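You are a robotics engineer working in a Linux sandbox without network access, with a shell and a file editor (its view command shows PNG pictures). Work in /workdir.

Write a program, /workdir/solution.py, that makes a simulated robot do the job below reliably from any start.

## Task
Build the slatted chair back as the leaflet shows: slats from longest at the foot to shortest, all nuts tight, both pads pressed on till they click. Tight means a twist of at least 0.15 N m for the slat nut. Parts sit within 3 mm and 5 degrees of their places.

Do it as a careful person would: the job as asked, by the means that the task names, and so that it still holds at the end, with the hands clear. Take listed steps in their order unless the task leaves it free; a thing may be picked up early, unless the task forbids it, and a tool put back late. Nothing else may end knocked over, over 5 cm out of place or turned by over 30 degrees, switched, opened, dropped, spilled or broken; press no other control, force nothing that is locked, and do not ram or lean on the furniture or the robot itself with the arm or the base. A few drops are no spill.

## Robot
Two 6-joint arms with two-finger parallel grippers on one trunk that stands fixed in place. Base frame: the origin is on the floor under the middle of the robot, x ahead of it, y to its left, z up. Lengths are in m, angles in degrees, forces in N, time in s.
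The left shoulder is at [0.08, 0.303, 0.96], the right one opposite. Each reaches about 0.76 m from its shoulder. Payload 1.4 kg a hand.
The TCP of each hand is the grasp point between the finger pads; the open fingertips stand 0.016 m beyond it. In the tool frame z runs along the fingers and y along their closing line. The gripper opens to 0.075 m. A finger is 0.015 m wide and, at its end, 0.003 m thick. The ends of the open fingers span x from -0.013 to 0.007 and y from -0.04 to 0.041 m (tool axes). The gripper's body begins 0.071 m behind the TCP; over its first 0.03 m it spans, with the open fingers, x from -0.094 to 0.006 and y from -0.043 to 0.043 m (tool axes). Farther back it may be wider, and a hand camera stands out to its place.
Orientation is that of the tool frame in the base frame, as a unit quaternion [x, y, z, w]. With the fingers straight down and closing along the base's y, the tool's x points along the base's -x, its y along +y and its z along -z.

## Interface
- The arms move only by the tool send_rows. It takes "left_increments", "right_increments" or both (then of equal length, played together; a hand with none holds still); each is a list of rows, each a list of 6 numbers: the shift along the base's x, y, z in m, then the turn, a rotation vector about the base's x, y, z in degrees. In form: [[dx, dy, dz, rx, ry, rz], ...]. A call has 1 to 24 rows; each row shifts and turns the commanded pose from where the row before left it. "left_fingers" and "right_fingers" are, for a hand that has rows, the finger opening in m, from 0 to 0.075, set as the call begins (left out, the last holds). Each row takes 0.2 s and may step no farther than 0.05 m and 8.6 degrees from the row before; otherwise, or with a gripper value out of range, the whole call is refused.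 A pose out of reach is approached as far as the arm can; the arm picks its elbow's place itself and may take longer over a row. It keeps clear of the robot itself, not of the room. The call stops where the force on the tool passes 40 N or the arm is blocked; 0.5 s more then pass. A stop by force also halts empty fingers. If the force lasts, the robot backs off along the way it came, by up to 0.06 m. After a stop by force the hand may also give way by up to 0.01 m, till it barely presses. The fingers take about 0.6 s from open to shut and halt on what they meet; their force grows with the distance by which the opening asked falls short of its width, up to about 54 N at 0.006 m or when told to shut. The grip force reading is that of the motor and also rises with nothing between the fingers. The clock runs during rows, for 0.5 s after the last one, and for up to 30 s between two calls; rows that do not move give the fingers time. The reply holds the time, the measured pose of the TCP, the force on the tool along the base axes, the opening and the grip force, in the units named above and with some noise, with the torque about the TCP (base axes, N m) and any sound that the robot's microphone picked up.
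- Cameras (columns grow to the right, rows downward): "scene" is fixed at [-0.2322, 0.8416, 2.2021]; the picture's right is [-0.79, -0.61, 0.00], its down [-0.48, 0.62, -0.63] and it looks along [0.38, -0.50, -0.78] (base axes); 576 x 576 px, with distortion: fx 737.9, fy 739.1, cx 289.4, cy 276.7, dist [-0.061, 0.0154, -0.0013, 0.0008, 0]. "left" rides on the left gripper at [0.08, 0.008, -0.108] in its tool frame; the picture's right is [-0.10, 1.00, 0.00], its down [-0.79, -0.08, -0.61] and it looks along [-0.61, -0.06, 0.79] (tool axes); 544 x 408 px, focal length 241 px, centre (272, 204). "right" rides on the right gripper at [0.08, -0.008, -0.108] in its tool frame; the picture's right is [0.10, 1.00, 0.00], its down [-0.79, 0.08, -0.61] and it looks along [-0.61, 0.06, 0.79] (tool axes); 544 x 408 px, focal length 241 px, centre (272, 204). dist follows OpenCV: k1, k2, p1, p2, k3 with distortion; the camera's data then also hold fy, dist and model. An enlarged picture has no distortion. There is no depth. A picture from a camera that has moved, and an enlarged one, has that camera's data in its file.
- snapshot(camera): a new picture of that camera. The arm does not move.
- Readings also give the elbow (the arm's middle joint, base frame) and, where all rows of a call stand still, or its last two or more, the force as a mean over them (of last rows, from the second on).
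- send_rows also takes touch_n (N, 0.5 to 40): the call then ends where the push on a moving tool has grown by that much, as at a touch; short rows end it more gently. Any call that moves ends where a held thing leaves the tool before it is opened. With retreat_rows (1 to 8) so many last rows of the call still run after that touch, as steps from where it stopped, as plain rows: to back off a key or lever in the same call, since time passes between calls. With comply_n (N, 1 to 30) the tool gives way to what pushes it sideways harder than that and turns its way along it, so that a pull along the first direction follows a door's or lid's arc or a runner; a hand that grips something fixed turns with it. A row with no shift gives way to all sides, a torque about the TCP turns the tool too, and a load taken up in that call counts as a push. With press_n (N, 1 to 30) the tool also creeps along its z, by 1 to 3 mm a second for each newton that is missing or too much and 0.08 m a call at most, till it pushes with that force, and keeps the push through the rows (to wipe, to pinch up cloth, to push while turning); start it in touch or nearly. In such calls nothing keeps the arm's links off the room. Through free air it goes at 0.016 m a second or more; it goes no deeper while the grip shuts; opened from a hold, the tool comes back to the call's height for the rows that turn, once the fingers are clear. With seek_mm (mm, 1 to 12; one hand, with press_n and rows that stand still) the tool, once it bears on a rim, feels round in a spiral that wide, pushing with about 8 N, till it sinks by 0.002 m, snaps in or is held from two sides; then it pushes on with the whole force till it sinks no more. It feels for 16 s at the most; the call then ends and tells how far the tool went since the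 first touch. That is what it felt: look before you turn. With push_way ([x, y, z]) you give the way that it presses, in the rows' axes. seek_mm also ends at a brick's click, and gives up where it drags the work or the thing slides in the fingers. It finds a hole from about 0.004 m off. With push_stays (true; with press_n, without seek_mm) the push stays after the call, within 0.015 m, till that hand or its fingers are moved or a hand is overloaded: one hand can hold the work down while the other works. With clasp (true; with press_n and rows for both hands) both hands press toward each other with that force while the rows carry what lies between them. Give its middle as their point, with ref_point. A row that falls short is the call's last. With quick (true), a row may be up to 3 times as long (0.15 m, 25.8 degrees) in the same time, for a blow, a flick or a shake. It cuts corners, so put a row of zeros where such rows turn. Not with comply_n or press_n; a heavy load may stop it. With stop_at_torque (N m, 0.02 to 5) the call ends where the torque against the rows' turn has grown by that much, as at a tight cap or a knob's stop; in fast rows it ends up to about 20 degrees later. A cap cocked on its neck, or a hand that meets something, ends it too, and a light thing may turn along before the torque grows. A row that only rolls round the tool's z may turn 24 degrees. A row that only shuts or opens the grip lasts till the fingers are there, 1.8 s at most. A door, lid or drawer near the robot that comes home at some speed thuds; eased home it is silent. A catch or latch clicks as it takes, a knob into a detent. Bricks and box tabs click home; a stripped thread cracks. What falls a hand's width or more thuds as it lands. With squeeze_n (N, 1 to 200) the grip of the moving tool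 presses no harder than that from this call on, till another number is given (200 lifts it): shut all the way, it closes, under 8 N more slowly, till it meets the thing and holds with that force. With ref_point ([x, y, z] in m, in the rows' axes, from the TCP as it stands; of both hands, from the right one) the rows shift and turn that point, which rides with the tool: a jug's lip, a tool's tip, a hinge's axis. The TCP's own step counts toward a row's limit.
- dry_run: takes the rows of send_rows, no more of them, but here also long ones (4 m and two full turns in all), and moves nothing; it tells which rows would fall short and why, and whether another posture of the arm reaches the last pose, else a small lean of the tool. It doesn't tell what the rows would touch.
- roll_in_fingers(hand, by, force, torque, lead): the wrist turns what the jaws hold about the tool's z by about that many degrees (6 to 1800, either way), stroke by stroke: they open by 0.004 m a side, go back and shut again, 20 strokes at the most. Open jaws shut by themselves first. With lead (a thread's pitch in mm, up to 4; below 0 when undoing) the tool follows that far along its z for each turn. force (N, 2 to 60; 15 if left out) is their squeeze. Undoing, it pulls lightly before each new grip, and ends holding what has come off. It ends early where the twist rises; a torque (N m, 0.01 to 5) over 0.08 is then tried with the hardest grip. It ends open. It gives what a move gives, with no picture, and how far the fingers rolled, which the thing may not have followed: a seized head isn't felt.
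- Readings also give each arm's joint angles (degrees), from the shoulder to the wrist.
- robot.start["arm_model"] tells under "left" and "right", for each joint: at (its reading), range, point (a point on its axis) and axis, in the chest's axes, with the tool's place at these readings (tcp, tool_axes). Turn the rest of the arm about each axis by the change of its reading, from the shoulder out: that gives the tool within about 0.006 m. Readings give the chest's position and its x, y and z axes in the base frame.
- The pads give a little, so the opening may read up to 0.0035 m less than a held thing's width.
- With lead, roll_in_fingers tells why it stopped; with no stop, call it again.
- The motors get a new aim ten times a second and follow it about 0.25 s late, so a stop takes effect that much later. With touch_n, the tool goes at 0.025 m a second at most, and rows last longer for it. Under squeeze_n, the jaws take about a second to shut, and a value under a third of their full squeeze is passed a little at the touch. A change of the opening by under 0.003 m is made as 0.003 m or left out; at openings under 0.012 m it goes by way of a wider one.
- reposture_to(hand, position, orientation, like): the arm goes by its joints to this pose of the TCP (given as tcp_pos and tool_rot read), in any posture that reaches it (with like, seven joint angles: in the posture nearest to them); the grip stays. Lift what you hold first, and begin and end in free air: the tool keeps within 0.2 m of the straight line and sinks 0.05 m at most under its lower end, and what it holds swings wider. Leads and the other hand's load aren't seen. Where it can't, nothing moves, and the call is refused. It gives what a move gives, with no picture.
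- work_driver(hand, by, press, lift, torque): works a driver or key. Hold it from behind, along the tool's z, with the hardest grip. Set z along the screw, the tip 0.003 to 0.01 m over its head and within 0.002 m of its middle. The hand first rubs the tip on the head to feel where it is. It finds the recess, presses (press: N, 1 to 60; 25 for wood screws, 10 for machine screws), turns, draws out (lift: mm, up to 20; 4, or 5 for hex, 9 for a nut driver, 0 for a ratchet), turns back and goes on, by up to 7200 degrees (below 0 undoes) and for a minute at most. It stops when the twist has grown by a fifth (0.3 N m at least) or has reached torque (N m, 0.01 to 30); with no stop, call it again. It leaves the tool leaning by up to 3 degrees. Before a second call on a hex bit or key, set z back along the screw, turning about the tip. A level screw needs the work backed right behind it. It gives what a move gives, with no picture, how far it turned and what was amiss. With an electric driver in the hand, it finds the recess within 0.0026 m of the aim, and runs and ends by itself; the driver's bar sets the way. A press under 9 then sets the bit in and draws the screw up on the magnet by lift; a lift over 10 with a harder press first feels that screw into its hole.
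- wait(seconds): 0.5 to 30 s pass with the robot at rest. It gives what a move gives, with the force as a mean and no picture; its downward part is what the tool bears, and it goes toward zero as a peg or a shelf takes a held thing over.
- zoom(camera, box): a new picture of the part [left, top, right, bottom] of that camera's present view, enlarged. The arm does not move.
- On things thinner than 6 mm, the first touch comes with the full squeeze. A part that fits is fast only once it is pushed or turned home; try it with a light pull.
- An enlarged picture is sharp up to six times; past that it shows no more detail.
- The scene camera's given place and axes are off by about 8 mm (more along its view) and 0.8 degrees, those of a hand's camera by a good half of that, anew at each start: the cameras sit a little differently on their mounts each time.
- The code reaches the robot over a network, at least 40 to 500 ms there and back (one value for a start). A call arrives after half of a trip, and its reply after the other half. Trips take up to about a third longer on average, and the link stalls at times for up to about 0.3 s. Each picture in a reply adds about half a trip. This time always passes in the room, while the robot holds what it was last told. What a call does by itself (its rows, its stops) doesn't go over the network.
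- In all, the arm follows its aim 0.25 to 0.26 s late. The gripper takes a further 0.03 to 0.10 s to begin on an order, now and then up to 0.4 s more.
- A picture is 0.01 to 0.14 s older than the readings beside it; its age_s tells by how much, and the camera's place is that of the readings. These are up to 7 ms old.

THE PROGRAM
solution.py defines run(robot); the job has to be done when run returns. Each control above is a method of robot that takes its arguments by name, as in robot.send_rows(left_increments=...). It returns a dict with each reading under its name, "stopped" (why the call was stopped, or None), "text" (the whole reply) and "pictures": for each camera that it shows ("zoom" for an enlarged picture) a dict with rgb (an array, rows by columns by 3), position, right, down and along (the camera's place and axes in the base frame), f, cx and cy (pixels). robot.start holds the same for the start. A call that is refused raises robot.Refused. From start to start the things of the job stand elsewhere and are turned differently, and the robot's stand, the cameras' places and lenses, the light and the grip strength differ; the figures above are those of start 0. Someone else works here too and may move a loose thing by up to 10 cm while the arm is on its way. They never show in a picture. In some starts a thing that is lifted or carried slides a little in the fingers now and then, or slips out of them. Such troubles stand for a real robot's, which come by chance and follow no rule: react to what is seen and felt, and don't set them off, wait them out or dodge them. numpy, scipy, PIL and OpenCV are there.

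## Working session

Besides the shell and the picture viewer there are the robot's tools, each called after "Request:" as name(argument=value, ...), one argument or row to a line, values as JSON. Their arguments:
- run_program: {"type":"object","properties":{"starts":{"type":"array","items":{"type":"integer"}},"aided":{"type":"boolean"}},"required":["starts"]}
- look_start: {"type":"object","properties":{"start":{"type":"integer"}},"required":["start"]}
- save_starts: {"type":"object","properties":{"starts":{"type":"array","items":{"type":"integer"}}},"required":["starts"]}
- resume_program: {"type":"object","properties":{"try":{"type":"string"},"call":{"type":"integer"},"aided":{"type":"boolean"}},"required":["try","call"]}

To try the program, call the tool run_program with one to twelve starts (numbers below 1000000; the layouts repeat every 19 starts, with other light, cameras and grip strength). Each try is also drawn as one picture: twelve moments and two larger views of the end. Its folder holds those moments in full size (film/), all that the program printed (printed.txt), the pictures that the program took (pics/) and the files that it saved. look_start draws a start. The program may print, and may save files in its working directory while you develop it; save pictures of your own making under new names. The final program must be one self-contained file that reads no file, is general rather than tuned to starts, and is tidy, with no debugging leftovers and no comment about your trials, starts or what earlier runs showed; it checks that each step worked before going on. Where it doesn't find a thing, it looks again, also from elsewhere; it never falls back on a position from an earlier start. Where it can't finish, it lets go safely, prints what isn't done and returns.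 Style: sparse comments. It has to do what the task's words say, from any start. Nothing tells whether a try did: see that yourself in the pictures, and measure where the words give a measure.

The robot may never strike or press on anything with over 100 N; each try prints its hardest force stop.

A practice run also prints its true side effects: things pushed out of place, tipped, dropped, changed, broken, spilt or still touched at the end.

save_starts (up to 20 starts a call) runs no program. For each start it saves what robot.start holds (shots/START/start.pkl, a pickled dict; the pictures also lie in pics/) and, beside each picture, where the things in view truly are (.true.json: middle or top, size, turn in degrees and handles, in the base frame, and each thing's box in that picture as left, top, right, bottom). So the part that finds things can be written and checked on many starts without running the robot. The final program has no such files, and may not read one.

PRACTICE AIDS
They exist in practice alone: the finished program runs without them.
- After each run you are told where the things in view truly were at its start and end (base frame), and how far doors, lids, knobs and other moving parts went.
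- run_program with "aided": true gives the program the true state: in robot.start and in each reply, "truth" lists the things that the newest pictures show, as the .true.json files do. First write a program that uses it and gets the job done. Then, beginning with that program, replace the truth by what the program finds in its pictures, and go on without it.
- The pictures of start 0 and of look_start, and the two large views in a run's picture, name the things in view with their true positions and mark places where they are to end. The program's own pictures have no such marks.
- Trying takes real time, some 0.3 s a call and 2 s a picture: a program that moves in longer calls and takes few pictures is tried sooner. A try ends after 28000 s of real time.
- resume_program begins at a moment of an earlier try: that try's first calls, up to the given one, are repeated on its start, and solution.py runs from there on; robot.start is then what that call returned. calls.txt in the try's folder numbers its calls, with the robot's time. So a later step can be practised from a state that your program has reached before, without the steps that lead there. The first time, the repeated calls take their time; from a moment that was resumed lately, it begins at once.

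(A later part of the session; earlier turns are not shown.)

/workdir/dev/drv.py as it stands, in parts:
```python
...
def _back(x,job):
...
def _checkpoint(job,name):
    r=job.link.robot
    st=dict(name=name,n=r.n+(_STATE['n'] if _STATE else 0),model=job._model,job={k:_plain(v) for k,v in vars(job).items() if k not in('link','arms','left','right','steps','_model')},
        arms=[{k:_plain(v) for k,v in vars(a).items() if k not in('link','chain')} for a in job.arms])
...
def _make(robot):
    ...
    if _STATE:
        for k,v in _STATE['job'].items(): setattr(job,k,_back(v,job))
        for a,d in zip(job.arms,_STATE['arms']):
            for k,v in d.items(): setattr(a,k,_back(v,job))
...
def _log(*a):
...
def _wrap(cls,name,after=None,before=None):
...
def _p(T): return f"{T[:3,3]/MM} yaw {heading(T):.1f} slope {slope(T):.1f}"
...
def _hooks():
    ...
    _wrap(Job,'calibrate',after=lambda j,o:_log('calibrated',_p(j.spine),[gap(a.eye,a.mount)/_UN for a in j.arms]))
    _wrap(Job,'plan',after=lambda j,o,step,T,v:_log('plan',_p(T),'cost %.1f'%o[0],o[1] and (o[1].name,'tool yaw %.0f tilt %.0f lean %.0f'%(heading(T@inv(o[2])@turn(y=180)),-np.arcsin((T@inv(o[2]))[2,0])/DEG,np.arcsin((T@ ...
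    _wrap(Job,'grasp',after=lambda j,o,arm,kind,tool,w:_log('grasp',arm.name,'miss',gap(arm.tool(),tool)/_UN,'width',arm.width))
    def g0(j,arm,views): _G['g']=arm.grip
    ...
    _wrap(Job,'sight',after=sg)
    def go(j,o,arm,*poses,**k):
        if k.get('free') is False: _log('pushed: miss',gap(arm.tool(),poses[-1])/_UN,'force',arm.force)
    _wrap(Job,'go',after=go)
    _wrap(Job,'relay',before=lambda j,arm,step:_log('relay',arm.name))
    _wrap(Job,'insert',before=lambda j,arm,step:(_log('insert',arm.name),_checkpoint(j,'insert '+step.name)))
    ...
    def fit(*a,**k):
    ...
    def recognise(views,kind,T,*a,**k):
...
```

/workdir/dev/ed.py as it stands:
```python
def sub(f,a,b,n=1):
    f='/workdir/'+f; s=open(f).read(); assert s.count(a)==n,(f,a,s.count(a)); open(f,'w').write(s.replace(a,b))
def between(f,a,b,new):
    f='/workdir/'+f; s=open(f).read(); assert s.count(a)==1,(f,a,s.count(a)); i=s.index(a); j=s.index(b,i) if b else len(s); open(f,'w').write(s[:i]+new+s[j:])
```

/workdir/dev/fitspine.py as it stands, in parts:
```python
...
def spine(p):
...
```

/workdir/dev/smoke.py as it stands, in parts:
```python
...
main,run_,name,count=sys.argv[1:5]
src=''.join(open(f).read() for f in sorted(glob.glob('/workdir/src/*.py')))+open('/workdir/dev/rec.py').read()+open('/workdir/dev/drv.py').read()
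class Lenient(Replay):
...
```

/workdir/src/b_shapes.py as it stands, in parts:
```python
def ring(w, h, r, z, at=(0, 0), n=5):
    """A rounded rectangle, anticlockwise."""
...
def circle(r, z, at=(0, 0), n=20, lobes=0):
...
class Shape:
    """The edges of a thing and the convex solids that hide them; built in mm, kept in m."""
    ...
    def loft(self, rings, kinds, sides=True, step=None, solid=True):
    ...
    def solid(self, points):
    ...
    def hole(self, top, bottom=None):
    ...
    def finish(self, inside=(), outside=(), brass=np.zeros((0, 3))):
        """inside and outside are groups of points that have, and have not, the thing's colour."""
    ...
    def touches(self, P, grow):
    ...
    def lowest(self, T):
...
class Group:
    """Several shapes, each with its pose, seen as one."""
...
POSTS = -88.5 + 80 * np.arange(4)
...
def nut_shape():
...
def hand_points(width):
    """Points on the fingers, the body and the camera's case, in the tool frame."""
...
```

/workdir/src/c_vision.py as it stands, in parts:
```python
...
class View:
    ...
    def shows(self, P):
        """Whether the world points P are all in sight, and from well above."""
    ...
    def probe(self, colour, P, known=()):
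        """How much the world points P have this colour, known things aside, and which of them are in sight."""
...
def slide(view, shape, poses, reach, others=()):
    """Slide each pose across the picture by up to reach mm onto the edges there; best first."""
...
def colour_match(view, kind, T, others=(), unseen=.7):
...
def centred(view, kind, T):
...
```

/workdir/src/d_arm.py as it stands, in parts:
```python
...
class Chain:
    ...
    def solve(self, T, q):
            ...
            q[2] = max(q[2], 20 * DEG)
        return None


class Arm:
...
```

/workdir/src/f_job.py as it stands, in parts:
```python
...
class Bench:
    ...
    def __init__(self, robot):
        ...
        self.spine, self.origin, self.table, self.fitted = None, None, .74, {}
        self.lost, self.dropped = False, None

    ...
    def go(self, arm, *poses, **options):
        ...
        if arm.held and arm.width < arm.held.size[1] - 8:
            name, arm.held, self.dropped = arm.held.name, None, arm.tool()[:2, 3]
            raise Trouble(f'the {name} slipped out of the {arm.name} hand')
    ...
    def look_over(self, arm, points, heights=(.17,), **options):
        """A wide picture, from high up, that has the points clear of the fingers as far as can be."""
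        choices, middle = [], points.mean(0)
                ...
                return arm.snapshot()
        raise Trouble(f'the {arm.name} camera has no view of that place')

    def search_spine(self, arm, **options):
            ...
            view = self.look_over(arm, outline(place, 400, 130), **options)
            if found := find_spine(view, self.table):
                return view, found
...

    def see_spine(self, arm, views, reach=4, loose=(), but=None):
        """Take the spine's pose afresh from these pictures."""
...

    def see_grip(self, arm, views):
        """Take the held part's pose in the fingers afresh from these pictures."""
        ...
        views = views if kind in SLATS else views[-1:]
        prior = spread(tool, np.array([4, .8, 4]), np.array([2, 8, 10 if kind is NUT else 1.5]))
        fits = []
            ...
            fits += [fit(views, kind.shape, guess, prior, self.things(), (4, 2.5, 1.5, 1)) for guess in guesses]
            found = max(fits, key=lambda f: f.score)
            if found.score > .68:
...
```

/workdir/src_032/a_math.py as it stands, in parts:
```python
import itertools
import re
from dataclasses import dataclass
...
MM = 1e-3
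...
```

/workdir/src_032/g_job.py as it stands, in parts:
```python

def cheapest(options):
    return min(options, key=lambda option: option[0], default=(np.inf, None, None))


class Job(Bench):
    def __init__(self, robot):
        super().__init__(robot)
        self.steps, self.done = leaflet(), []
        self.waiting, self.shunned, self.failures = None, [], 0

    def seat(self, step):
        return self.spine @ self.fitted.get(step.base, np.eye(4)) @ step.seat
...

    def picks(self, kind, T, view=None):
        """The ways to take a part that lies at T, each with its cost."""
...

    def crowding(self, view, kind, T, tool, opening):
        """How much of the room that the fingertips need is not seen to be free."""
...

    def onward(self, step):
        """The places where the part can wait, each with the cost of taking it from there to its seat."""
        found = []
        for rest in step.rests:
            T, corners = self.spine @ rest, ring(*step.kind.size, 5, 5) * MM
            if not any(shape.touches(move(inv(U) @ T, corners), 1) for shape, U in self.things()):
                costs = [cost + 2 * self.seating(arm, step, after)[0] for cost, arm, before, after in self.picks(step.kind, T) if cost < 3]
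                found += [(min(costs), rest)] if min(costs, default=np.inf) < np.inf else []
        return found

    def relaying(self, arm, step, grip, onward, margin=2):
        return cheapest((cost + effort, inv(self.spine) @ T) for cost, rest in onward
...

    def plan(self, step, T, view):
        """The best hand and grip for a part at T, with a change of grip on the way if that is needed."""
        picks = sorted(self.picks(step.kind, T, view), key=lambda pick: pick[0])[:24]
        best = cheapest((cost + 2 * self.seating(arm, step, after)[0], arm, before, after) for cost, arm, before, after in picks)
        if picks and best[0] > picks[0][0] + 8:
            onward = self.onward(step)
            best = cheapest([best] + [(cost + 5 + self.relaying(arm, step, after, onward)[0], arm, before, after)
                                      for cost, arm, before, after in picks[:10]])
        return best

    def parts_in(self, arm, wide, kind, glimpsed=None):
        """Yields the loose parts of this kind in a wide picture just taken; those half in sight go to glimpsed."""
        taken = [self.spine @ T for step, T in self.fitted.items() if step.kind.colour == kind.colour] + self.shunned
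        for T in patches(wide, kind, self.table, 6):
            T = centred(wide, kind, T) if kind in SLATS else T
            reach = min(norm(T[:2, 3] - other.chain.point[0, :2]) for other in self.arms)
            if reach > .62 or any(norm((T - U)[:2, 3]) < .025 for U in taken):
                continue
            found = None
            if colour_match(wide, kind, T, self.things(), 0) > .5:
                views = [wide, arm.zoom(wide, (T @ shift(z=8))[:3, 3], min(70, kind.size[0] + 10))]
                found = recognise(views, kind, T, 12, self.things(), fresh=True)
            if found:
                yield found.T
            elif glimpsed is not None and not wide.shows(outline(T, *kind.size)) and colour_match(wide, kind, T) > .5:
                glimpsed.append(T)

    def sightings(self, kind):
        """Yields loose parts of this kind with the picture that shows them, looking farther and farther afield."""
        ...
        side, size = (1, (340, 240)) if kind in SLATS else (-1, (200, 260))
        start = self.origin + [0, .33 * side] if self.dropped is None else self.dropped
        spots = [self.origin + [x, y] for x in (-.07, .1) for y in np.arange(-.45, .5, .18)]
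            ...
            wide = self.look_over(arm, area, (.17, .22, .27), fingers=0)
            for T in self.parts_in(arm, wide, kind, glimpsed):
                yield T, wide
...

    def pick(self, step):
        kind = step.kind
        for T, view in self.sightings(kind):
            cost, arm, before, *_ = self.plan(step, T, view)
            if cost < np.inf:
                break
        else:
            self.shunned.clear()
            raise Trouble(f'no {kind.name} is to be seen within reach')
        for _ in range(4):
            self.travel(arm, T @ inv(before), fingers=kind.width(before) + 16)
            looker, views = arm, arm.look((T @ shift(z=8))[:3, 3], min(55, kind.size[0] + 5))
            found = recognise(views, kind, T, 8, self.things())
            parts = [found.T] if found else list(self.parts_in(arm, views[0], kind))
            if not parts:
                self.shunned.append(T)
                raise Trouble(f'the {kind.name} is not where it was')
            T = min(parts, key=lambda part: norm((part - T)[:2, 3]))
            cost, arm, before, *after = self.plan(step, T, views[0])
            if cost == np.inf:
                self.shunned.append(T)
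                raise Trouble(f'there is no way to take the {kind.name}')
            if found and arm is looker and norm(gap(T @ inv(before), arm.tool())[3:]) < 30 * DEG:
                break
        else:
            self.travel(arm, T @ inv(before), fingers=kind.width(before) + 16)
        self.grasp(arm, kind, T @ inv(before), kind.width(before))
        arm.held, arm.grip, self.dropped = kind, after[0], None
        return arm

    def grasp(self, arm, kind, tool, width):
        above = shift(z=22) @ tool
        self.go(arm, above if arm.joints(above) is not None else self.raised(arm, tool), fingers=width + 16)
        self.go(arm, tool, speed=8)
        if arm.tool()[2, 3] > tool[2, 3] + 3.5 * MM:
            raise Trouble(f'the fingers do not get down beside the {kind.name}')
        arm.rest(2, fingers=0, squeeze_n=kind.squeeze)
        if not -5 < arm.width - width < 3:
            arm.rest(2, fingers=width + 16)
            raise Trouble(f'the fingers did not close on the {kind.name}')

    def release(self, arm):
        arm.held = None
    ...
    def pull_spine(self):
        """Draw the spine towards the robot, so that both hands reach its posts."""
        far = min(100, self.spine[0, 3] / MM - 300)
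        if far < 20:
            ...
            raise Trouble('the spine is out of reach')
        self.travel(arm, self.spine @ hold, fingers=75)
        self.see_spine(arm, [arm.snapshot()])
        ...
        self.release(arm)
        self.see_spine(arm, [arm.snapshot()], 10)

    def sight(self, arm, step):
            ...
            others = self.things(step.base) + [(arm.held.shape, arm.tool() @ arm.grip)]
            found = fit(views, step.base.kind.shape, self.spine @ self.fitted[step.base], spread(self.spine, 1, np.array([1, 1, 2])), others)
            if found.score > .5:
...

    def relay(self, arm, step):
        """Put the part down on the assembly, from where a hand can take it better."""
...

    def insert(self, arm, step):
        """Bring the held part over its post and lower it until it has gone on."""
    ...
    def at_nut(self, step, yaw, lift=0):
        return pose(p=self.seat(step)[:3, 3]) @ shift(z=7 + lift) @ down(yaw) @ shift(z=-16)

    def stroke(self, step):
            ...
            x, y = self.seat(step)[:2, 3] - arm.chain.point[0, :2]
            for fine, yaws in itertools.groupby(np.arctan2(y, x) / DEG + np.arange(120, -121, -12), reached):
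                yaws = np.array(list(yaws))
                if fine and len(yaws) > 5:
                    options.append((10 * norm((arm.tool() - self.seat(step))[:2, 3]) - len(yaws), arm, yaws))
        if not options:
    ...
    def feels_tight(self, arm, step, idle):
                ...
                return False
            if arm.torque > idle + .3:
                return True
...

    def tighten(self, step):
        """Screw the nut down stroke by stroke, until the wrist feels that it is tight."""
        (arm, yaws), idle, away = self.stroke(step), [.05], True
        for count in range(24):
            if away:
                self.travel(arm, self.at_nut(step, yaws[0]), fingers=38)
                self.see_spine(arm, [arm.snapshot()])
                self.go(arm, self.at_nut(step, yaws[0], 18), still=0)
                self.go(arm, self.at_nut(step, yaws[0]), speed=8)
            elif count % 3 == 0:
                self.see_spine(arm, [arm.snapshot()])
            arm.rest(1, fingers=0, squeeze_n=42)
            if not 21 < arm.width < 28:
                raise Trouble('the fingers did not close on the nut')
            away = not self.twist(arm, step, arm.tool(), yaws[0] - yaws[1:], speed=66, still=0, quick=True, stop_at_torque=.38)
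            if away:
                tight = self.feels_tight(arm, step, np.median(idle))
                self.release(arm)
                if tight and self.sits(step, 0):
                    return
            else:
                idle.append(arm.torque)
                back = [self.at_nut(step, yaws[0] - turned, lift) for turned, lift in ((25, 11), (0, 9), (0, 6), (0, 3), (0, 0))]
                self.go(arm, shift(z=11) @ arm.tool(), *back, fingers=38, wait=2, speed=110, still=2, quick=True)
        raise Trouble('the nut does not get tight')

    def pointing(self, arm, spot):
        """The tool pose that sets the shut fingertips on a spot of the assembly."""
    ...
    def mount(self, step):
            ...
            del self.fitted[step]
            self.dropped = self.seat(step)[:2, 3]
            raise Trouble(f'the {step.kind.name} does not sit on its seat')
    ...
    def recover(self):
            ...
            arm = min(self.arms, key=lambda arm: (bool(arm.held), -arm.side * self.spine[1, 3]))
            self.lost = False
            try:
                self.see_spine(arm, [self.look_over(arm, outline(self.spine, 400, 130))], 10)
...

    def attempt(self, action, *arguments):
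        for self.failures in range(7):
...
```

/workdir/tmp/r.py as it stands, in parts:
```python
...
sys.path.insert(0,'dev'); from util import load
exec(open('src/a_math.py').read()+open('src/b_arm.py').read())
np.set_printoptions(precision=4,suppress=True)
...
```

View /workdir/tmp/a.png

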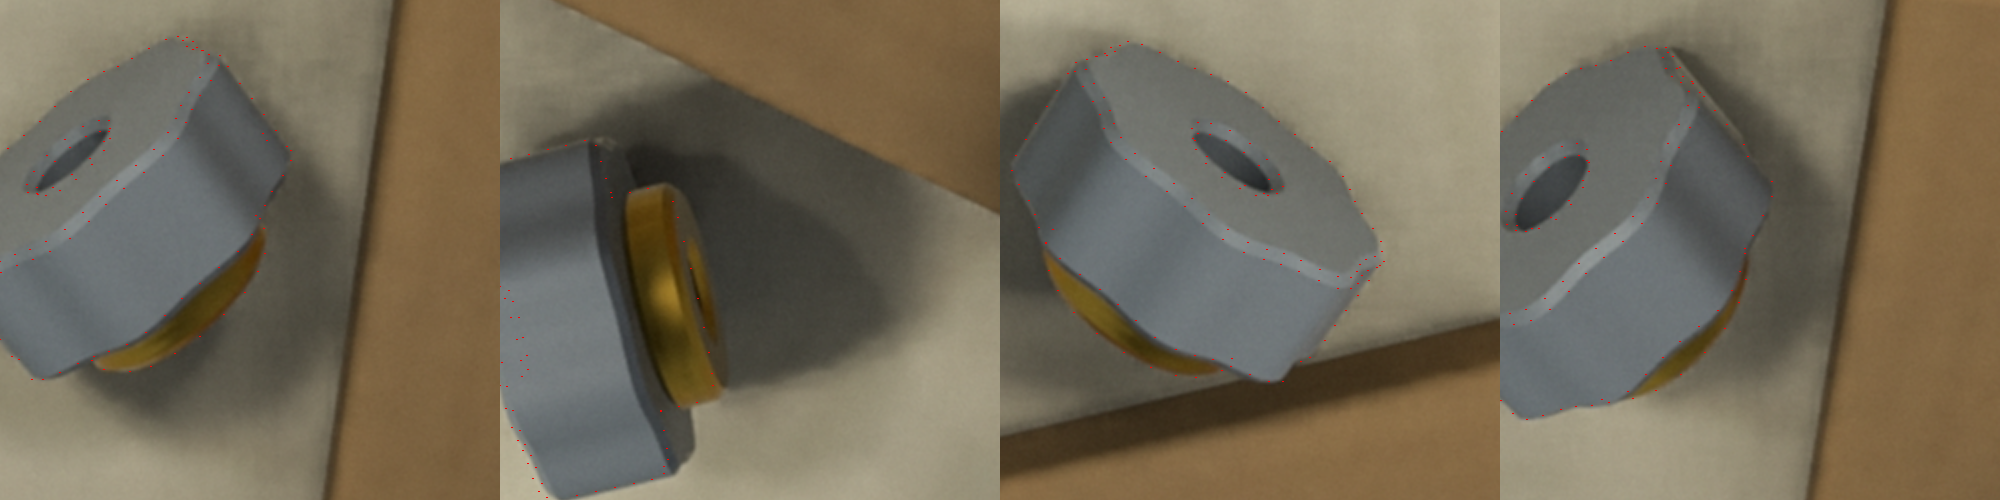

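```bash
cd /workdir; cat > /tmp/e.py <<'EOF'
exec(open('/workdir/dev/ed.py').read())
between('src/b_shapes.py','def nut_shape():','def pad_shape','''def nut_shape():
    s = Shape(1.5)
    s.loft([circle(r, z, n=48, lobes=.63) for r, z in ((12.03, 4.1), (12.58, 4.7), (12.58, 13.45), (12.03, 14))],
           [s.CREASE] * 4, False, solid=False)
    s.loft([circle(13.2, z, n=16)[1::2] for z in (4.7, 13.45)], [s.NONE, s.NONE], solid=False)
    s.loft([circle(r, z) for r, z in ((7.5, 0), (8, .5), (8, 4.1))], [s.OUTLINE, s.CREASE, s.CORNER])
    s.solid(np.vstack([circle(12, z) for z in (4.3, 13.4)]))
    s.hole(circle(3.93, 14, n=14))
    s.hole(circle(3.44, 13.4, n=14))
    return s.finish([circle(8.5, 11.5, n=12)], [circle(22, 9, n=12)], circle(8, 1.3))


''')
EOF
python3 /tmp/e.py; python3 dev/t_tilt2.py 2>&1 | grep nut | cut -c1-160
```

```text
32_2 63 nut rank 2 col 1.00 0.80 n 248 slope 19 way -111 centre [ 492.58 -408.97   14.56] low 3.7 0.3s
32_2 66 nut rank 1 col 0.83 0.80 n 304 slope 20 way -112 centre [ 493.16 -410.62   14.16] low 3.2 2.5s
32_2 71 nut rank 1 col 1.00 0.81 n 284 slope 20 way -107 centre [ 491.77 -408.98   14.6 ] low 3.6 0.2s
32_2 74 nut rank 2 col 1.00 0.79 n 320 slope 20 way -116 centre [ 493.82 -409.87   13.87] low 2.9 2.6s
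32_11 188 nut rank 3 col 0.50 0.74 n 352 slope 89 way -139 centre [ 423.47 -414.48   12.2 ] low -1.0 2.5s
32_11 191 nut rank 2 col 0.29 None 2.5s
32_11 195 nut rank 1 col 0.66 0.74 n 344 slope 89 way -139 centre [ 423.7  -414.76   13.56] low 0.3 2.5s
32_11 198 nut rank 3 col 0.74 0.79 n 342 slope 90 way -139 centre [ 425.67 -415.79   12.46] low -0.7 2.6s
32_15 72 nut rank 3 col 0.92 0.82 n 338 slope 51 way -88 centre [ 438.16 -463.69   13.48] low 0.7 2.5s
32_15 75 nut rank 1 col 0.42 0.78 n 348 slope 51 way -88 centre [ 438.59 -464.56   14.96] low 2.2 2.5s
32_15 79 nut rank 1 col 1.00 0.81 n 314 slope 51 way -87 centre [ 437.93 -463.45   14.45] low 1.6 2.5s
32_15 82 nut rank 3 col 0.87 0.79 n 342 slope 51 way -88 centre [ 439.47 -464.17   14.28] low 1.5 2.6s
32_18 58 nut rank 2 col 1.00 0.82 n 314 slope 8 way 162 centre [ 495.83 -365.9    19.95] low 10.1 0.2s
32_18 61 nut rank 1 col 1.00 0.83 n 316 slope 8 way 151 centre [ 496.21 -367.74   21.41] low 11.5 0.2s
32_18 66 nut rank 2 col 1.00 0.81 n 314 slope 7 way 152 centre [ 495.68 -365.21   20.26] low 10.4 0.3s
32_18 69 nut rank 2 col 1.00 0.79 n 320 slope 8 way 152 centre [ 496.6  -366.66   20.29] low 10.4 2.6s
```

```bash
cd /workdir; rm tmp/tilt.pkl; cat > /tmp/e.py <<'EOF'
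exec(open('/workdir/dev/ed.py').read())
between('src/f_job.py','    def see_spine(','    def see_grip(','''    def see_spine(self, arm, views, reaches=(4, 30), loose=(), but=None):
        """Take the spine's pose afresh from these pictures: by its own edges, or else with all that is on it."""
        loose = list(loose) + ([(arm.held.shape, arm.tool() @ arm.grip)] if arm.held else [])
        whole = Group([(shape, inv(self.spine) @ T) for shape, T in self.things(but)])
        flat = pose(p=[*self.spine[:2, 3], self.table]) @ turn(z=heading(self.spine))
        for reach, (shape, others) in itertools.product(reaches, ((SPINE.shape, self.things(but)[1:] + loose), (whole, loose))):
            yaws = range(-9, 10, 3) if reach < 50 else range(-24, 25, 4)
            guesses = [flat] if reach < 5 else slide(views[0], shape, [flat @ turn(z=yaw) for yaw in yaws], reach, others)
            prior = spread(np.eye(3), np.array([reach, reach, 2]), np.array([.4, .4, reach / 4]))
            found = max((fit(views, shape, pose(p=[*T[:2, 3], self.table]) @ turn(z=heading(T)), prior, others,
                             (9,) * (reach > 50) + (5, 3, 1.5, 1)) for T in guesses[:3]), key=lambda f: f.score, default=None)
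            if found and found.score > (.55 if reach < 5 else .62) and found.count > 80:
                self.spine, self.lost = found.T, False
                return
        self.lost = True
        raise Trouble('the spine is not where it was')

''')
between('src/f_job.py','        prior = spread(tool, np.array([4, .8, 4])','            found = max(fits','''        fits, spins = [], (0, -15, 15) if kind is NUT else (0,)
        rolls = [(roll, swing) for roll in range(-20, 21, 10) for swing in range(-36, 37, 6)]
        for reach, turns, sway in ((8, [(0, 0)], (2, 1.5 if kind is PAD else 8)), (22, rolls, (6, 8))):
            prior = spread(tool, np.array([4, .8, 4]), np.array([*sway, 10 if kind is NUT else 1.5]))
            guesses = [tool @ shift(z=8) @ turn(*way) @ shift(z=-8) @ arm.grip @ turn(z=spin) for way in turns for spin in spins]
            guesses = guesses[:3] * (reach < 10) + slide(views[-1], kind.shape, guesses, reach)[:reach // 5]
            fits += [fit(views, kind.shape, guess, prior, self.things(), (4, 2.5, 1.5, 1)) for guess in guesses]
''')
sub('src/f_job.py','''        raise Trouble(f'the {arm.name} camera has no view of that place')
''','''        return None
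''')
sub('src/f_job.py','''"""A wide picture, from high up, that has the points clear of the fingers as far as can be."""''','''"""A wide picture from high up, with the points as clear of the fingers as can be; None if out of reach."""''')
sub('src/f_job.py','''            if found := find_spine(view, self.table):''','''            if found := view and find_spine(view, self.table):''')
sub('src/f_job.py','self.lost, self.dropped = False, None','self.lost, self.last_seen = False, None')
sub('src/f_job.py','name, arm.held, self.dropped =','name, arm.held, self.last_seen =')

between('src/g_job.py','    def picks(self','    def crowding(','''    def best_pick(self, kind, T, then, view=None, limit=np.inf):
        """The cheapest way to take a part at T, counting then(arm, grip) for what follows: cost, arm, tool pose, grip."""
        best = limit, None, None, None
        grips = [(cost + self.failures * self.random.random(), tool, grip) for cost, tool, grip in kind.grips(T)]
        for (cost, tool, grip), arm in itertools.product(sorted(grips, key=lambda entry: entry[0]), self.arms):
            opening = kind.width(grip) + 16
            if cost < best[0]:
                cost += self.holding(arm, tool, opening, 1)
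            if cost < best[0] and view:
                cost += 8 * self.crowding(view, kind, T, tool, opening)
            if cost < best[0]:
                best = cheapest([best, (cost + then(arm, grip), arm, tool, grip)])
        return best

''')
between('src/g_job.py','    def onward(self','    def relaying(','''    def onward(self, step):
        """The places where the part can wait, each with the cost of taking it from there to its seat."""
        found = []
        for rest in step.rests:
            T, corners = self.spine @ rest, ring(*step.kind.size, min(step.kind.size) / 4, 5) * MM
            if not any(shape.touches(move(inv(U) @ T, corners), 1) for shape, U in self.things()):
                cost, arm, *_ = self.best_pick(step.kind, T, lambda arm, grip: 2 * self.seating(arm, step, grip)[0], limit=9)
                found += [(cost, rest)] if arm else []
        return found

''')
between('src/g_job.py','    def plan(self','    def sightings(','''    def plan(self, step, T, view):
        """The best hand and grip for a part at T, with a change of grip on the way if that is needed."""
        kind = step.kind
        best = self.best_pick(kind, T, lambda arm, grip: 2 * self.seating(arm, step, grip)[0], view)
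        if best[0] > 9:
            onward = self.onward(step)
            best = cheapest([best, self.best_pick(kind, T, lambda arm, grip: 5 + self.relaying(arm, step, grip, onward)[0], view)])
        if best[0] > 18:
            best = cheapest([best, self.best_pick(kind, T, lambda arm, grip: 15 + slope(righted(grip) @ grip) / 4, view)])
        return best

    def parts_in(self, arm, wide, kind, glimpsed=None):
        """Yields the loose parts of this kind in a wide picture just taken; those half in sight go to glimpsed."""
        alike = [(step.kind.shape, self.spine @ T) for step, T in self.fitted.items() if step.kind.colour == kind.colour]
        taken = [T for _, T in alike] + self.shunned
        for T in patches(wide, kind, self.table, 10, alike + [(SPINE.shape, self.spine)] * (kind.colour == SPINE.colour)):
            T, found = centred(wide, kind, T) if kind in SLATS else T, None
            if any(norm((T - U)[:2, 3]) < .02 for U in taken):
                continue
            if colour_match(wide, kind, T, self.things(), 0) > (.35 if kind is NUT else .5):
                views = [wide, arm.zoom(wide, (T @ shift(z=8))[:3, 3], min(70, kind.size[0] + 10))]
                found = recognise(views, kind, T, 12, self.things(), fresh=True)
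            if found and all(norm((found.T - U)[:2, 3]) > .012 for U in taken):
                yield found.T
            elif glimpsed is not None and not wide.shows(outline(T, *kind.size)) and colour_match(wide, kind, T) > .5:
                glimpsed.append(T)

''')
sub('src/g_job.py','''def cheapest(options):
    return min(options, key=lambda option: option[0], default=(np.inf, None, None))
''','''def cheapest(options):
    return min(options, key=lambda option: option[0], default=(np.inf, None, None))


def righted(grip):
    """The attitude of the tool in which a part with this grip stands most nearly upright."""
    normal = grip[:3, 2]
    tilt = np.arctan2(-normal[0], -normal[2]) / DEG
    return down(0, np.clip(tilt, -16, 27), np.clip(np.arcsin(normal[1]) / DEG, -18, 18))
''')
sub('src/g_job.py','''        self.waiting, self.shunned, self.failures = None, [], 0
''','''        self.waiting, self.shunned, self.failures = None, [], 0
        self.random = np.random.default_rng(0)
''')
sub('src/g_job.py','if self.dropped is None else self.dropped','if self.last_seen is None else self.last_seen')
sub('src/g_job.py','''            for T in self.parts_in(arm, wide, kind, glimpsed):''','''            for T in self.parts_in(arm, wide, kind, glimpsed) if wide else ():''')
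between('src/g_job.py','    def pick(self','    def release(','''    def pick(self, step):
        kind = step.kind
        for T, view in self.sightings(kind):
            _, arm, tool, grip = self.plan(step, T, view)
            if arm:
                break
        else:
            self.shunned.clear()
            raise Trouble(f'no {kind.name} is to be seen within reach')
        for _ in range(4):
            self.travel(arm, tool, fingers=kind.width(grip) + 16)
            looker, views = arm, arm.look((T @ shift(z=8))[:3, 3], min(55, kind.size[0] + 5))
            found = recognise(views, kind, T, 8, self.things())
            parts = [found.T] if found else list(self.parts_in(arm, views[0], kind))
            if not parts:
                self.shunned.append(T)
                raise Trouble(f'the {kind.name} is not where it was')
            T = min(parts, key=lambda part: norm((part - T)[:2, 3]))
            _, arm, tool, grip = self.plan(step, T, views[0])
            if not arm:
                self.shunned.append(T)
                raise Trouble(f'there is no way to take the {kind.name}')
            if found and arm is looker and norm(gap(tool, arm.tool())[3:]) < 30 * DEG:
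                break
        else:
            self.travel(arm, tool, fingers=kind.width(grip) + 16)
        self.last_seen = T[:2, 3]
        self.grasp(arm, kind, tool, kind.width(grip))
        arm.held, arm.grip, self.last_seen = kind, grip, None
        return arm

    def grasp(self, arm, kind, tool, width):
        above = shift(z=22) @ tool
        self.go(arm, above if arm.joints(above) is not None else self.raised(arm, tool), fingers=width + 16)
        self.go(arm, tool, speed=8)
        arm.settle(tool, 1.5)
        if arm.tool()[2, 3] > tool[2, 3] + 3.5 * MM:
            raise Trouble(f'the fingers do not get down beside the {kind.name}')
        arm.rest(2, fingers=0, squeeze_n=kind.squeeze)
        if not -5 < arm.width - width < 3:
            arm.rest(2, fingers=width + 16)
            raise Trouble(f'the fingers did not close on the {kind.name}')

''')
between('src/g_job.py','        far = min(100','        self.travel(arm, self.spine @ hold, fingers=75)','''        far = self.spine[0, 3] / MM - 322
        if far < 15:
            return
        view = self.look_over(self.right, outline(shift(-far / 2 - 30) @ self.spine, 380, far + 60))
        rim = move(self.spine, np.c_[np.r_[-170, -140, POSTS, 160], np.r_[-50, -50, [-28] * 5], np.zeros(7)] * MM)
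        for far in np.arange(far, 0, -10):
            table, seen = view.probe('table', move(shift(-far - 12), rim))
            if seen.sum() > 3 and table[seen].mean() > .7:
                break
        options = []
        for x in POSTS[:3] + 40:
            T = self.spine @ shift(x)
            options.append(self.best_pick(SPINE, T, lambda arm, grip: abs(x) / 30 + arm.effort(shift(-far - 8) @ T @ inv(grip), 1)))
        _, arm, tool, _ = cheapest(options)
        if not arm:
            raise Trouble('the spine is out of reach')
        hold = inv(self.spine) @ tool
''')
sub('src/g_job.py','self.see_spine(arm, [arm.snapshot()], 10)','self.see_spine(arm, [arm.snapshot()], (10, 30))')
sub('src/g_job.py','spread(self.spine, 1, np.array([1, 1, 2])), others)','spread(self.spine, 1.5, np.array([1, 1, 2])), others)')
between('src/g_job.py','    def relay(self','    def insert(','''    def lower(self, arm, T):
        """Set the held part down with the tool at T and let go; returns where it stands."""
        self.go(arm, shift(z=12) @ T)
        self.go(arm, shift(z=-1.5) @ T, speed=5, free=False)
        place = arm.tool() @ arm.grip
        self.release(arm)
        return place

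    def relay(self, arm, step, rest):
        """Put the part down on the assembly, from where a hand can take it better."""
        self.travel(arm, self.spine @ rest @ inv(arm.grip))
        self.sight(arm, step)
        self.waiting = inv(self.spine) @ self.lower(arm, self.spine @ rest @ inv(arm.grip))

    def put_down(self, arm):
        """Set the held part on a free spot of the table, as nearly upright as the hand can."""
        R, (length, width) = righted(arm.grip), arm.held.size
        drop = min(arm.held.shape.lowest(R @ arm.grip), move(R, hand_points(arm.width))[:, 2].min())
        room = np.mgrid[-length / 2 - 25:length / 2 + 26:5, -width / 2 - 30:width / 2 + 31:5, 0:1].reshape(3, -1).T * MM
        spots = sorted(itertools.product(np.arange(.28, .5, .02), np.arange(0, .62, .02) * arm.side, range(-90, 91, 30)),
                       key=lambda spot: abs(norm(spot[:2] - arm.chain.point[0, :2]) - .33) + abs(spot[2]) / 3000)
        for middle in (.32, .5, .14):
            view = self.look_over(arm, outline(pose(p=[.35, middle * arm.side, self.table]), 200, 260), (.17, .22))
            for x, y, yaw in spots if view else ():
                place = pose(p=[x, y, self.table]) @ turn(z=yaw)
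                T = pose(p=-drop * UP) @ place @ R
                if (np.prod(view.probe('table', move(place, room)), 0).min() > .4
                        and self.holding(arm, T, arm.width + 30, 3) + arm.effort(shift(z=25) @ T, 3) < 2):
                    self.travel(arm, T)
                    self.last_seen = self.lower(arm, T)[:2, 3]
                    return
        raise Trouble(f'there is nowhere to put the {arm.held.name} down')

    def fetch(self, step):
        """Returns the hand that holds the part in such a way that it can seat it."""
        for _ in range(5):
            arm = next((arm for arm in self.arms if arm.held), None) or self.pick(step)
            self.rise(arm, still=4)
            self.see_grip(arm, arm.look((arm.tool() @ arm.grip)[:3, 3], 45 if step.kind is PAD else 32))
            if self.seating(arm, step, arm.grip, .5 + min(self.failures, 2))[0] < np.inf:
                return arm
            cost, rest, *_ = self.relaying(arm, step, arm.grip, self.onward(step), 0)
            if cost < np.inf:
                self.relay(arm, step, rest)
            else:
                self.put_down(arm)
        raise Trouble(f'no hand can bring the {step.kind.name} to its seat')

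''')
sub('src/g_job.py','shift(z=7 + lift) @ down(yaw)','shift(z=6 + lift) @ down(yaw)')
sub('src/g_job.py','np.arange(120, -121, -12), reached)','np.arange(120, -121, -8), reached)')
sub('src/g_job.py','if fine and len(yaws) > 5:','if fine and len(yaws) > 8:')
sub('src/g_job.py','options.append((10 * norm(','options.append((15 * norm(')
sub('src/g_job.py','arm.torque > idle + .3:','arm.torque > idle + .25:')
between('src/g_job.py','    def tighten(self','    def pointing(','''    def tighten(self, step):
        """Screw the nut down stroke by stroke, until the wrist feels that it is tight."""
        (arm, yaws), idle = self.stroke(step), [.05]
        self.travel(arm, self.at_nut(step, yaws[0]), fingers=38)
        for _ in range(36):
            self.see_spine(arm, [arm.snapshot()])
            if (arm.tool() - self.at_nut(step, 0))[2, 3] > 25 * MM:
                self.go(arm, self.at_nut(step, yaws[0], 14))
            self.go(arm, self.at_nut(step, yaws[0]), speed=6)
            arm.settle(self.at_nut(step, yaws[0]), 1)
            arm.rest(1, fingers=0, squeeze_n=32)
            if not 21 < arm.width < 28:
                raise Trouble('the fingers did not close on the nut')
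            turned = self.twist(arm, step, arm.tool(), yaws[0] - yaws[1:], speed=42, still=0, stop_at_torque=.3)
            if turned and arm.torque < np.median(idle) + .12:
                idle.append(arm.torque)
                back = [self.at_nut(step, yaws[0] - short, 11) for short in (25, 0)]
                self.go(arm, shift(z=11) @ arm.tool(), *back, fingers=38, wait=2, speed=110, still=4, quick=True, free=False)
                continue
            tight = self.feels_tight(arm, step, np.median(idle))
            self.release(arm)
            if tight and self.sits(step, 0):
                return
            self.travel(arm, self.at_nut(step, yaws[0]), fingers=38)
        raise Trouble('the nut does not get tight')

''')
sub('src/g_job.py','self.dropped = self.seat(step)[:2, 3]','self.last_seen = self.seat(step)[:2, 3]')
between('src/g_job.py','            self.lost = False\n            try:','    def attempt(','''            for height in (.17, .25):
                with contextlib.suppress(Trouble):
                    view = self.look_over(arm, outline(self.spine, 400, 200), (height,)) or arm.snapshot()
                    return self.see_spine(arm, [view], (10, 30, 110))
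            self.spine, self.lost = self.search_spine(arm)[1].T, False

''')
sub('src/a_math.py','import itertools\n','import contextlib\nimport itertools\n')
open('/workdir/src/g_job.py','a').write('''
    def leave(self):
        """Put down whatever is still held, and draw both hands back."""
        for arm in self.arms:
            with contextlib.suppress(Trouble):
                if arm.held:
                    self.put_down(arm)
            with contextlib.suppress(Trouble):
                if arm.held:
                    arm.go(pose(p=UP * (self.table - arm.tool()[2, 3])) @ arm.tool(), speed=5, free=False, touch_n=8)
                self.release(arm)
                self.park(arm)


def run(robot):
    job = Job(robot)
    try:
        job.build()
    except Trouble as trouble:
        print(f'Giving up: {trouble}.')
    finally:
        job.leave()
        missing = [step.name for step in job.steps if step not in job.done]
        print(f'Not done: {", ".join(missing)}.' if missing else 'The chair back is built.')
''')
# hooks
between('dev/drv.py',"    _wrap(Job,'plan'","    _wrap(Job,'grasp'","""    _wrap(Job,'plan',after=lambda j,o,step,T,v:_log('plan',_p(T),'cost %.1f'%o[0],o[1] and (o[1].name,'tool yaw %.0f tilt %.0f lean %.0f'%(heading(o[2]@turn(y=180)),-np.arcsin(o[2][2,0])/DEG,np.arcsin(o[2][2,1])/DEG))))
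""")
sub('dev/drv.py',"""before=lambda j,arm,step:_log('relay',arm.name))""","""before=lambda j,arm,step,rest:_log('relay',arm.name,_p(rest)))
    _wrap(Job,'put_down',before=lambda j,arm:_log('put down',arm.name,'slope %.0f'%slope(righted(arm.grip)@arm.grip)),after=lambda j,o,arm:_log('   at',j.last_seen/MM))""")
sub('dev/drv.py',"'steps','_model')","'steps','_model','random')")
sub('dev/drv.py',"setattr(job,k,_back(v,job))\n        for a,d","setattr(job,k.replace('dropped','last_seen'),_back(v,job))\n        for a,d")
sub('dev/drv.py',"def go(j,o,arm,*poses,**k):\n        if k.get('free') is False:","def go(j,o,arm,*poses,**k):\n        if k.get('free') is False and not k.get('quick'):")
EOF
python3 /tmp/e.py
cat > dev/t_grip.py <<'EOF'
exec(open('/workdir/dev/lib.py').read())
for g in (inv(down(0,20,0)),inv(down(30,-10,12)),inv(down(0,40,-10)),inv(down(0,-90,0))): R=righted(g); print(slope(R@g),-np.arcsin(R[2,0])/DEG)
for kind,T in((BUFFER,np.eye(4)),(PAD,np.eye(4)),(SLATS[1],np.eye(4)),(NUT,np.eye(4)),(BUFFER,turn(y=31)),(NUT,turn(x=90)),(SLATS[1],turn(x=40))):
    G=sorted(kind.grips(T),key=lambda g:g[0]); print(kind.name,len(G),'floor',kind.shape.lowest(T)/MM)
    for c,tool,grip in G[:len(G):max(1,len(G)//5)]: print('  %.2f'%c,'tilt %.0f lean %.0f'%(-np.arcsin(tool[2,0])/DEG,np.arcsin(tool[2,1])/DEG),'tip',(tool@shift(z=16))[:3,3]/MM,'low %.1f'%(move(tool,hand_points(kind.width(grip)+16))[:,2].min()/MM),'grip',grip[:3,3]/MM,'%.0f'%(180-slope(grip)),'across %.2f'%np.abs(grip[1,:2]).max())
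EOF
python3 dev/t_grip.py 2>&1 | cut -c1-150 | head -70
```

```text
0.0 20.000000000000007
0.0 -9.779304160887772
12.80166858329871 26.557349566815088
74.0 -15.999999999999988
buffer 28 floor 0.0
  0.00 tilt 0 lean 0 tip [0.  0.  2.5] low 2.5 grip [ 0.   0.  18.5] 0 across 1.00
  0.10 tilt 8 lean 0 tip [0.   0.37 3.34] low 2.5 grip [ 0.84  0.   19.25] 8 across 1.00
  0.10 tilt -8 lean 0 tip [ 0.37 -0.    3.34] low 2.5 grip [-0.84  0.   19.25] 8 across 1.00
  0.36 tilt 15 lean 0 tip [-0.   -0.52  4.05] low 2.5 grip [ 1.55  0.   19.78] 15 across 1.00
  0.71 tilt 21 lean 0 tip [0.52 0.   4.65] low 2.5 grip [ 2.15  0.   20.16] 21 across 1.00
  1.17 tilt 27 lean 0 tip [0.   0.4  5.22] low 2.5 grip [ 2.72  0.   20.48] 27 across 1.00
pad 154 floor 0.0
  0.00 tilt 0 lean 0 tip [0. 0. 3.] low 3.0 grip [ 0.  0. 19.] 0 across 1.00
  1.16 tilt -16 lean -3 tip [2.47 0.45 6.38] low 2.8 grip [-3.8  -0.06 20.26] 16 across 1.00
  1.92 tilt 27 lean -3 tip [-3.85  0.4   7.45] low 2.8 grip [ 6.25 -0.06 19.78] 27 across 1.00
  2.96 tilt 21 lean -9 tip [ 1.82 -0.74 10.31] low 2.4 grip [ 4.11 -0.56 21.64] 21 across 1.00
  3.71 tilt 21 lean -12 tip [-1.17  0.64 12.01] low 2.2 grip [ 3.74 -0.97 22.48] 21 across 1.00
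  4.92 tilt 26 lean -15 tip [ 0.39 -0.2  14.26] low 2.1 grip [ 4.32 -1.47 23.62] 27 across 1.00
long slat 28 floor 0.0
  0.00 tilt 0 lean 0 tip [ 0.  0. -4.] low -4.0 grip [ 0.  0. 12.] 0 across 1.00
  0.10 tilt -8 lean 0 tip [ 0.91 -0.   -3.16] low -4.0 grip [-0.46  0.   12.74] 8 across 1.00
  0.71 tilt 21 lean 0 tip [ 1.98  0.   -1.85] low -4.0 grip [ 1.18  0.   13.56] 21 across 1.00
  1.18 tilt 0 lean 0 tip [-0.   0.   0.7] low 0.7 grip [ 0.   0.  16.7] 0 across 1.00
  1.54 tilt 15 lean 0 tip [0.28 0.   2.25] low 0.7 grip [ 0.85  0.   18.1 ] 15 across 1.00
  1.88 tilt 21 lean 0 tip [-0.17  0.    2.85] low 0.7 grip [ 1.18 -0.   18.6 ] 21 across 1.00
nut 168 floor 0.0
  0.00 tilt 0 lean 0 tip [0.  0.  3.5] low 3.5 grip [ 0.   0.  19.5] 0 across 1.00
  0.41 tilt -16 lean 0 tip [-0.78 -0.78  5.15] low 3.5 grip [-2.48 -0.   20.65] 16 across 0.71
  1.25 tilt 0 lean -5 tip [-0.24  0.24  5.2 ] low 3.2 grip [ 0.   -0.05 20.58] 0 across 0.71
  1.35 tilt -8 lean 5 tip [0.48 0.11 6.03] low 3.2 grip [-1.17  0.05 21.3 ] 8 across 0.71
  1.66 tilt -16 lean -5 tip [-0.19  0.62  6.85] low 3.2 grip [-2.32 -0.05 21.83] 16 across 1.00
  2.42 tilt 27 lean 5 tip [ 0.09 -0.55  7.92] low 3.1 grip [ 3.81  0.05 22.27] 27 across 1.00
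buffer 28 floor -9.013166310925948
  0.38 tilt -16 lean 0 tip [2.13 0.   1.78] low 0.1 grip [ 1.55  0.   18.3 ] 15 across 1.00
  0.60 tilt 27 lean 0 tip [1.5  0.   2.02] low -0.7 grip [-0.42  0.   18.49] 4 across 1.00
  1.87 tilt 15 lean 0 tip [4.   0.   1.76] low 0.2 grip [ 4.32  0.   16.67] 46 across 1.00
  3.67 tilt 0 lean -18 tip [ 2.01 -0.    1.81] low -7.1 grip [ 0.  -0.  18.5] 0 across 1.00
  4.03 tilt 14 lean 18 tip [2.32 0.67 2.77] low -7.6 grip [ 1.55 -0.   19.21] 15 across 1.00
  4.37 tilt 20 lean -18 tip [ 2.51 -0.72  3.36] low -7.6 grip [ 2.15  0.   19.6 ] 21 across 1.00
nut 42 floor -12.33003107723582
  3.76 tilt 27 lean 0 tip [ 0.  -6.5 -4.9] low -7.7 grip [-8.02  0.   14.59] 63 across 1.00
  5.43 tilt -8 lean 0 tip [-0.   -8.23 -5.45] low -6.3 grip [ 8.91  0.   11.75] 82 across 1.00
  6.68 tilt -8 lean 5 tip [ 0.47 -8.23 -5.43] low -8.3 grip [ 8.96  0.03 11.44] 82 across 1.00
  7.73 tilt 8 lean 0 tip [ 0.   -9.77 -5.45] low -6.3 grip [8.91 0.   9.25] 98 across 1.00
  10.21 tilt 21 lean 0 tip [  0.   -10.97  -5.13] low -7.3 grip [8.4  0.   7.27] 111 across 1.00
  12.78 tilt 27 lean 5 tip [  0.39 -11.25  -4.41] low -9.2 grip [7.87 0.03 6.67] 117 across 1.00
long slat 28 floor -12.855752193730785
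  5.17 tilt 0 lean 18 tip [ 0.    0.13 -4.41] low -13.9 grip [ 0.  0. 12.] 0 across 1.00
  5.27 tilt -8 lean -18 tip [ 1.02  0.11 -4.35] low -14.6 grip [-0.46 -0.   11.97] 8 across 1.00
  5.87 tilt 20 lean 18 tip [ 2.62 -0.02 -3.95] low -15.5 grip [ 1.18  0.   11.78] 21 across 1.00
  6.34 tilt 0 lean -18 tip [-0.   -1.32  0.06] low -9.4 grip [ 0.   0.  16.7] 0 across 1.00
  6.70 tilt 14 lean 18 tip [ 0.67 -1.35  0.14] low -10.9 grip [ 0.85  0.   16.59] 15 across 1.00
  7.05 tilt 20 lean -18 tip [-0.93 -1.37  0.22] low -11.4 grip [ 1.18 -0.   16.48] 21 across 1.00
```

```bash
cd /workdir; cat dev/smoke.py dev/scores.py; sed -n '/def see_grip/,$p' src/f_job.py
```

```text
"""smoke.py main run checkpoint calls: runs the current code on logged replies (leniently matched) to catch exceptions"""
import sys,subprocess,shutil
exec(open('/workdir/dev/lib.py').read())
main,run_,name,count=sys.argv[1:5]
src=''.join(open(f).read() for f in sorted(glob.glob('/workdir/src/*.py')))+open('/workdir/dev/rec.py').read()+open('/workdir/dev/drv.py').read()
class Lenient(Replay):
    def __getattr__(s,name):
        def call(**k):
            s.left-=1
            n=next((i for i in range(s.n+1,len(s.L)) if s.L[i][0]==name and (name=='send_rows' or s.L[i][1].get('camera')==k.get('camera'))),None)
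            if n is None or s.left<0: raise End('log ends')
            s.n=n; s.last=s.reply(n); return s.last
        return call
r=Lenient(run_); r.left=int(count)
if name!='-':
    st=[s for l in open(rundir(run_)+'/checkpoints.txt') for s in [eval(l,{'inf':1e999})] if s['name']==name][0]
    r.n=st['n']; k=max(i for i in range(r.n+1) if 'left_tcp_pos' in r.L[i][2]); r.start=r.L[k][2]; src+=f'_STATE={st!r}\n'
src+=open(main).read(); os.chdir('/workdir/tmp'); open('trace.txt','w'); G={}
exec(compile(src,'program.py','exec'),G)
try: G['run'](r)
except End as e: print(e)
print(''.join(l[:140].rstrip()+'\n' for l in open('trace.txt') if 'change' not in l)[-int(sys.argv[5]) if len(sys.argv)>5 else -2500:])
"""scores.py runs...: true and false recognitions by kind"""
exec(open('/workdir/dev/lib.py').read())
import re,collections
S=collections.defaultdict(list)
for d in sorted(x for a in sys.argv[1:] for x in glob.glob(f'/workdir/runs/{int(a):03d}_*')):
    run=d.split('/')[-1].replace('_start','_'); L=load(run)
    for l in open(d+'/trace.txt'):
        m=re.match(r'\s*(\d+)\s+\S+ recognise (.*?) (0\.\d+) n (\d+) \[(.*?)\] yaw (\S+) slope (\S+)',l)
        if not m: continue
        n,kind,s,p=int(m[1]),m[2],float(m[3]),np.array(m[5].split(),float)*MM
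        T=[t for k in range(max(0,n-3),n+1) for t in L[k][2].get('truth',[]) if 'centre' in t and (t['name'].endswith(' '+kind) if 'slat' not in kind else t['name']==kind)]
        ok=any(norm(np.array(t['centre'][:2])-[.015,0]-p[:2])<.027 for t in T)
        S[kind,ok].append((s,int(m[4]),run,n))
for k,v in sorted(S.items()):
    v.sort(); print(k,len(v),'low',v[:3] if k[1] else '','median',v[len(v)//2][0],'high',v[-3:] if not k[1] else '')
    def see_grip(self, arm, views):
        """Take the held part's pose in the fingers afresh from these pictures."""
        kind, tool = arm.held, arm.tool()
        views = views if kind in SLATS else views[-1:]
        fits, spins = [], (0, -15, 15) if kind is NUT else (0,)
        rolls = [(roll, swing) for roll in range(-20, 21, 10) for swing in range(-36, 37, 6)]
        for reach, turns, sway in ((8, [(0, 0)], (2, 1.5 if kind is PAD else 8)), (22, rolls, (6, 8))):
            prior = spread(tool, np.array([4, .8, 4]), np.array([*sway, 10 if kind is NUT else 1.5]))
            guesses = [tool @ shift(z=8) @ turn(*way) @ shift(z=-8) @ arm.grip @ turn(z=spin) for way in turns for spin in spins]
            guesses = guesses[:3] * (reach < 10) + slide(views[-1], kind.shape, guesses, reach)[:reach // 5]
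            fits += [fit(views, kind.shape, guess, prior, self.things(), (4, 2.5, 1.5, 1)) for guess in guesses]
            found = max(fits, key=lambda f: f.score)
            if found.score > .68:
                break
        if found.score < .5:
            raise Trouble(f'the {kind.name} is not to be seen in the {arm.name} hand')
        spin = round(heading(inv(found.T) @ tool @ arm.grip) / kind.period) * kind.period
        arm.grip = inv(tool) @ found.T @ turn(z=spin)
```

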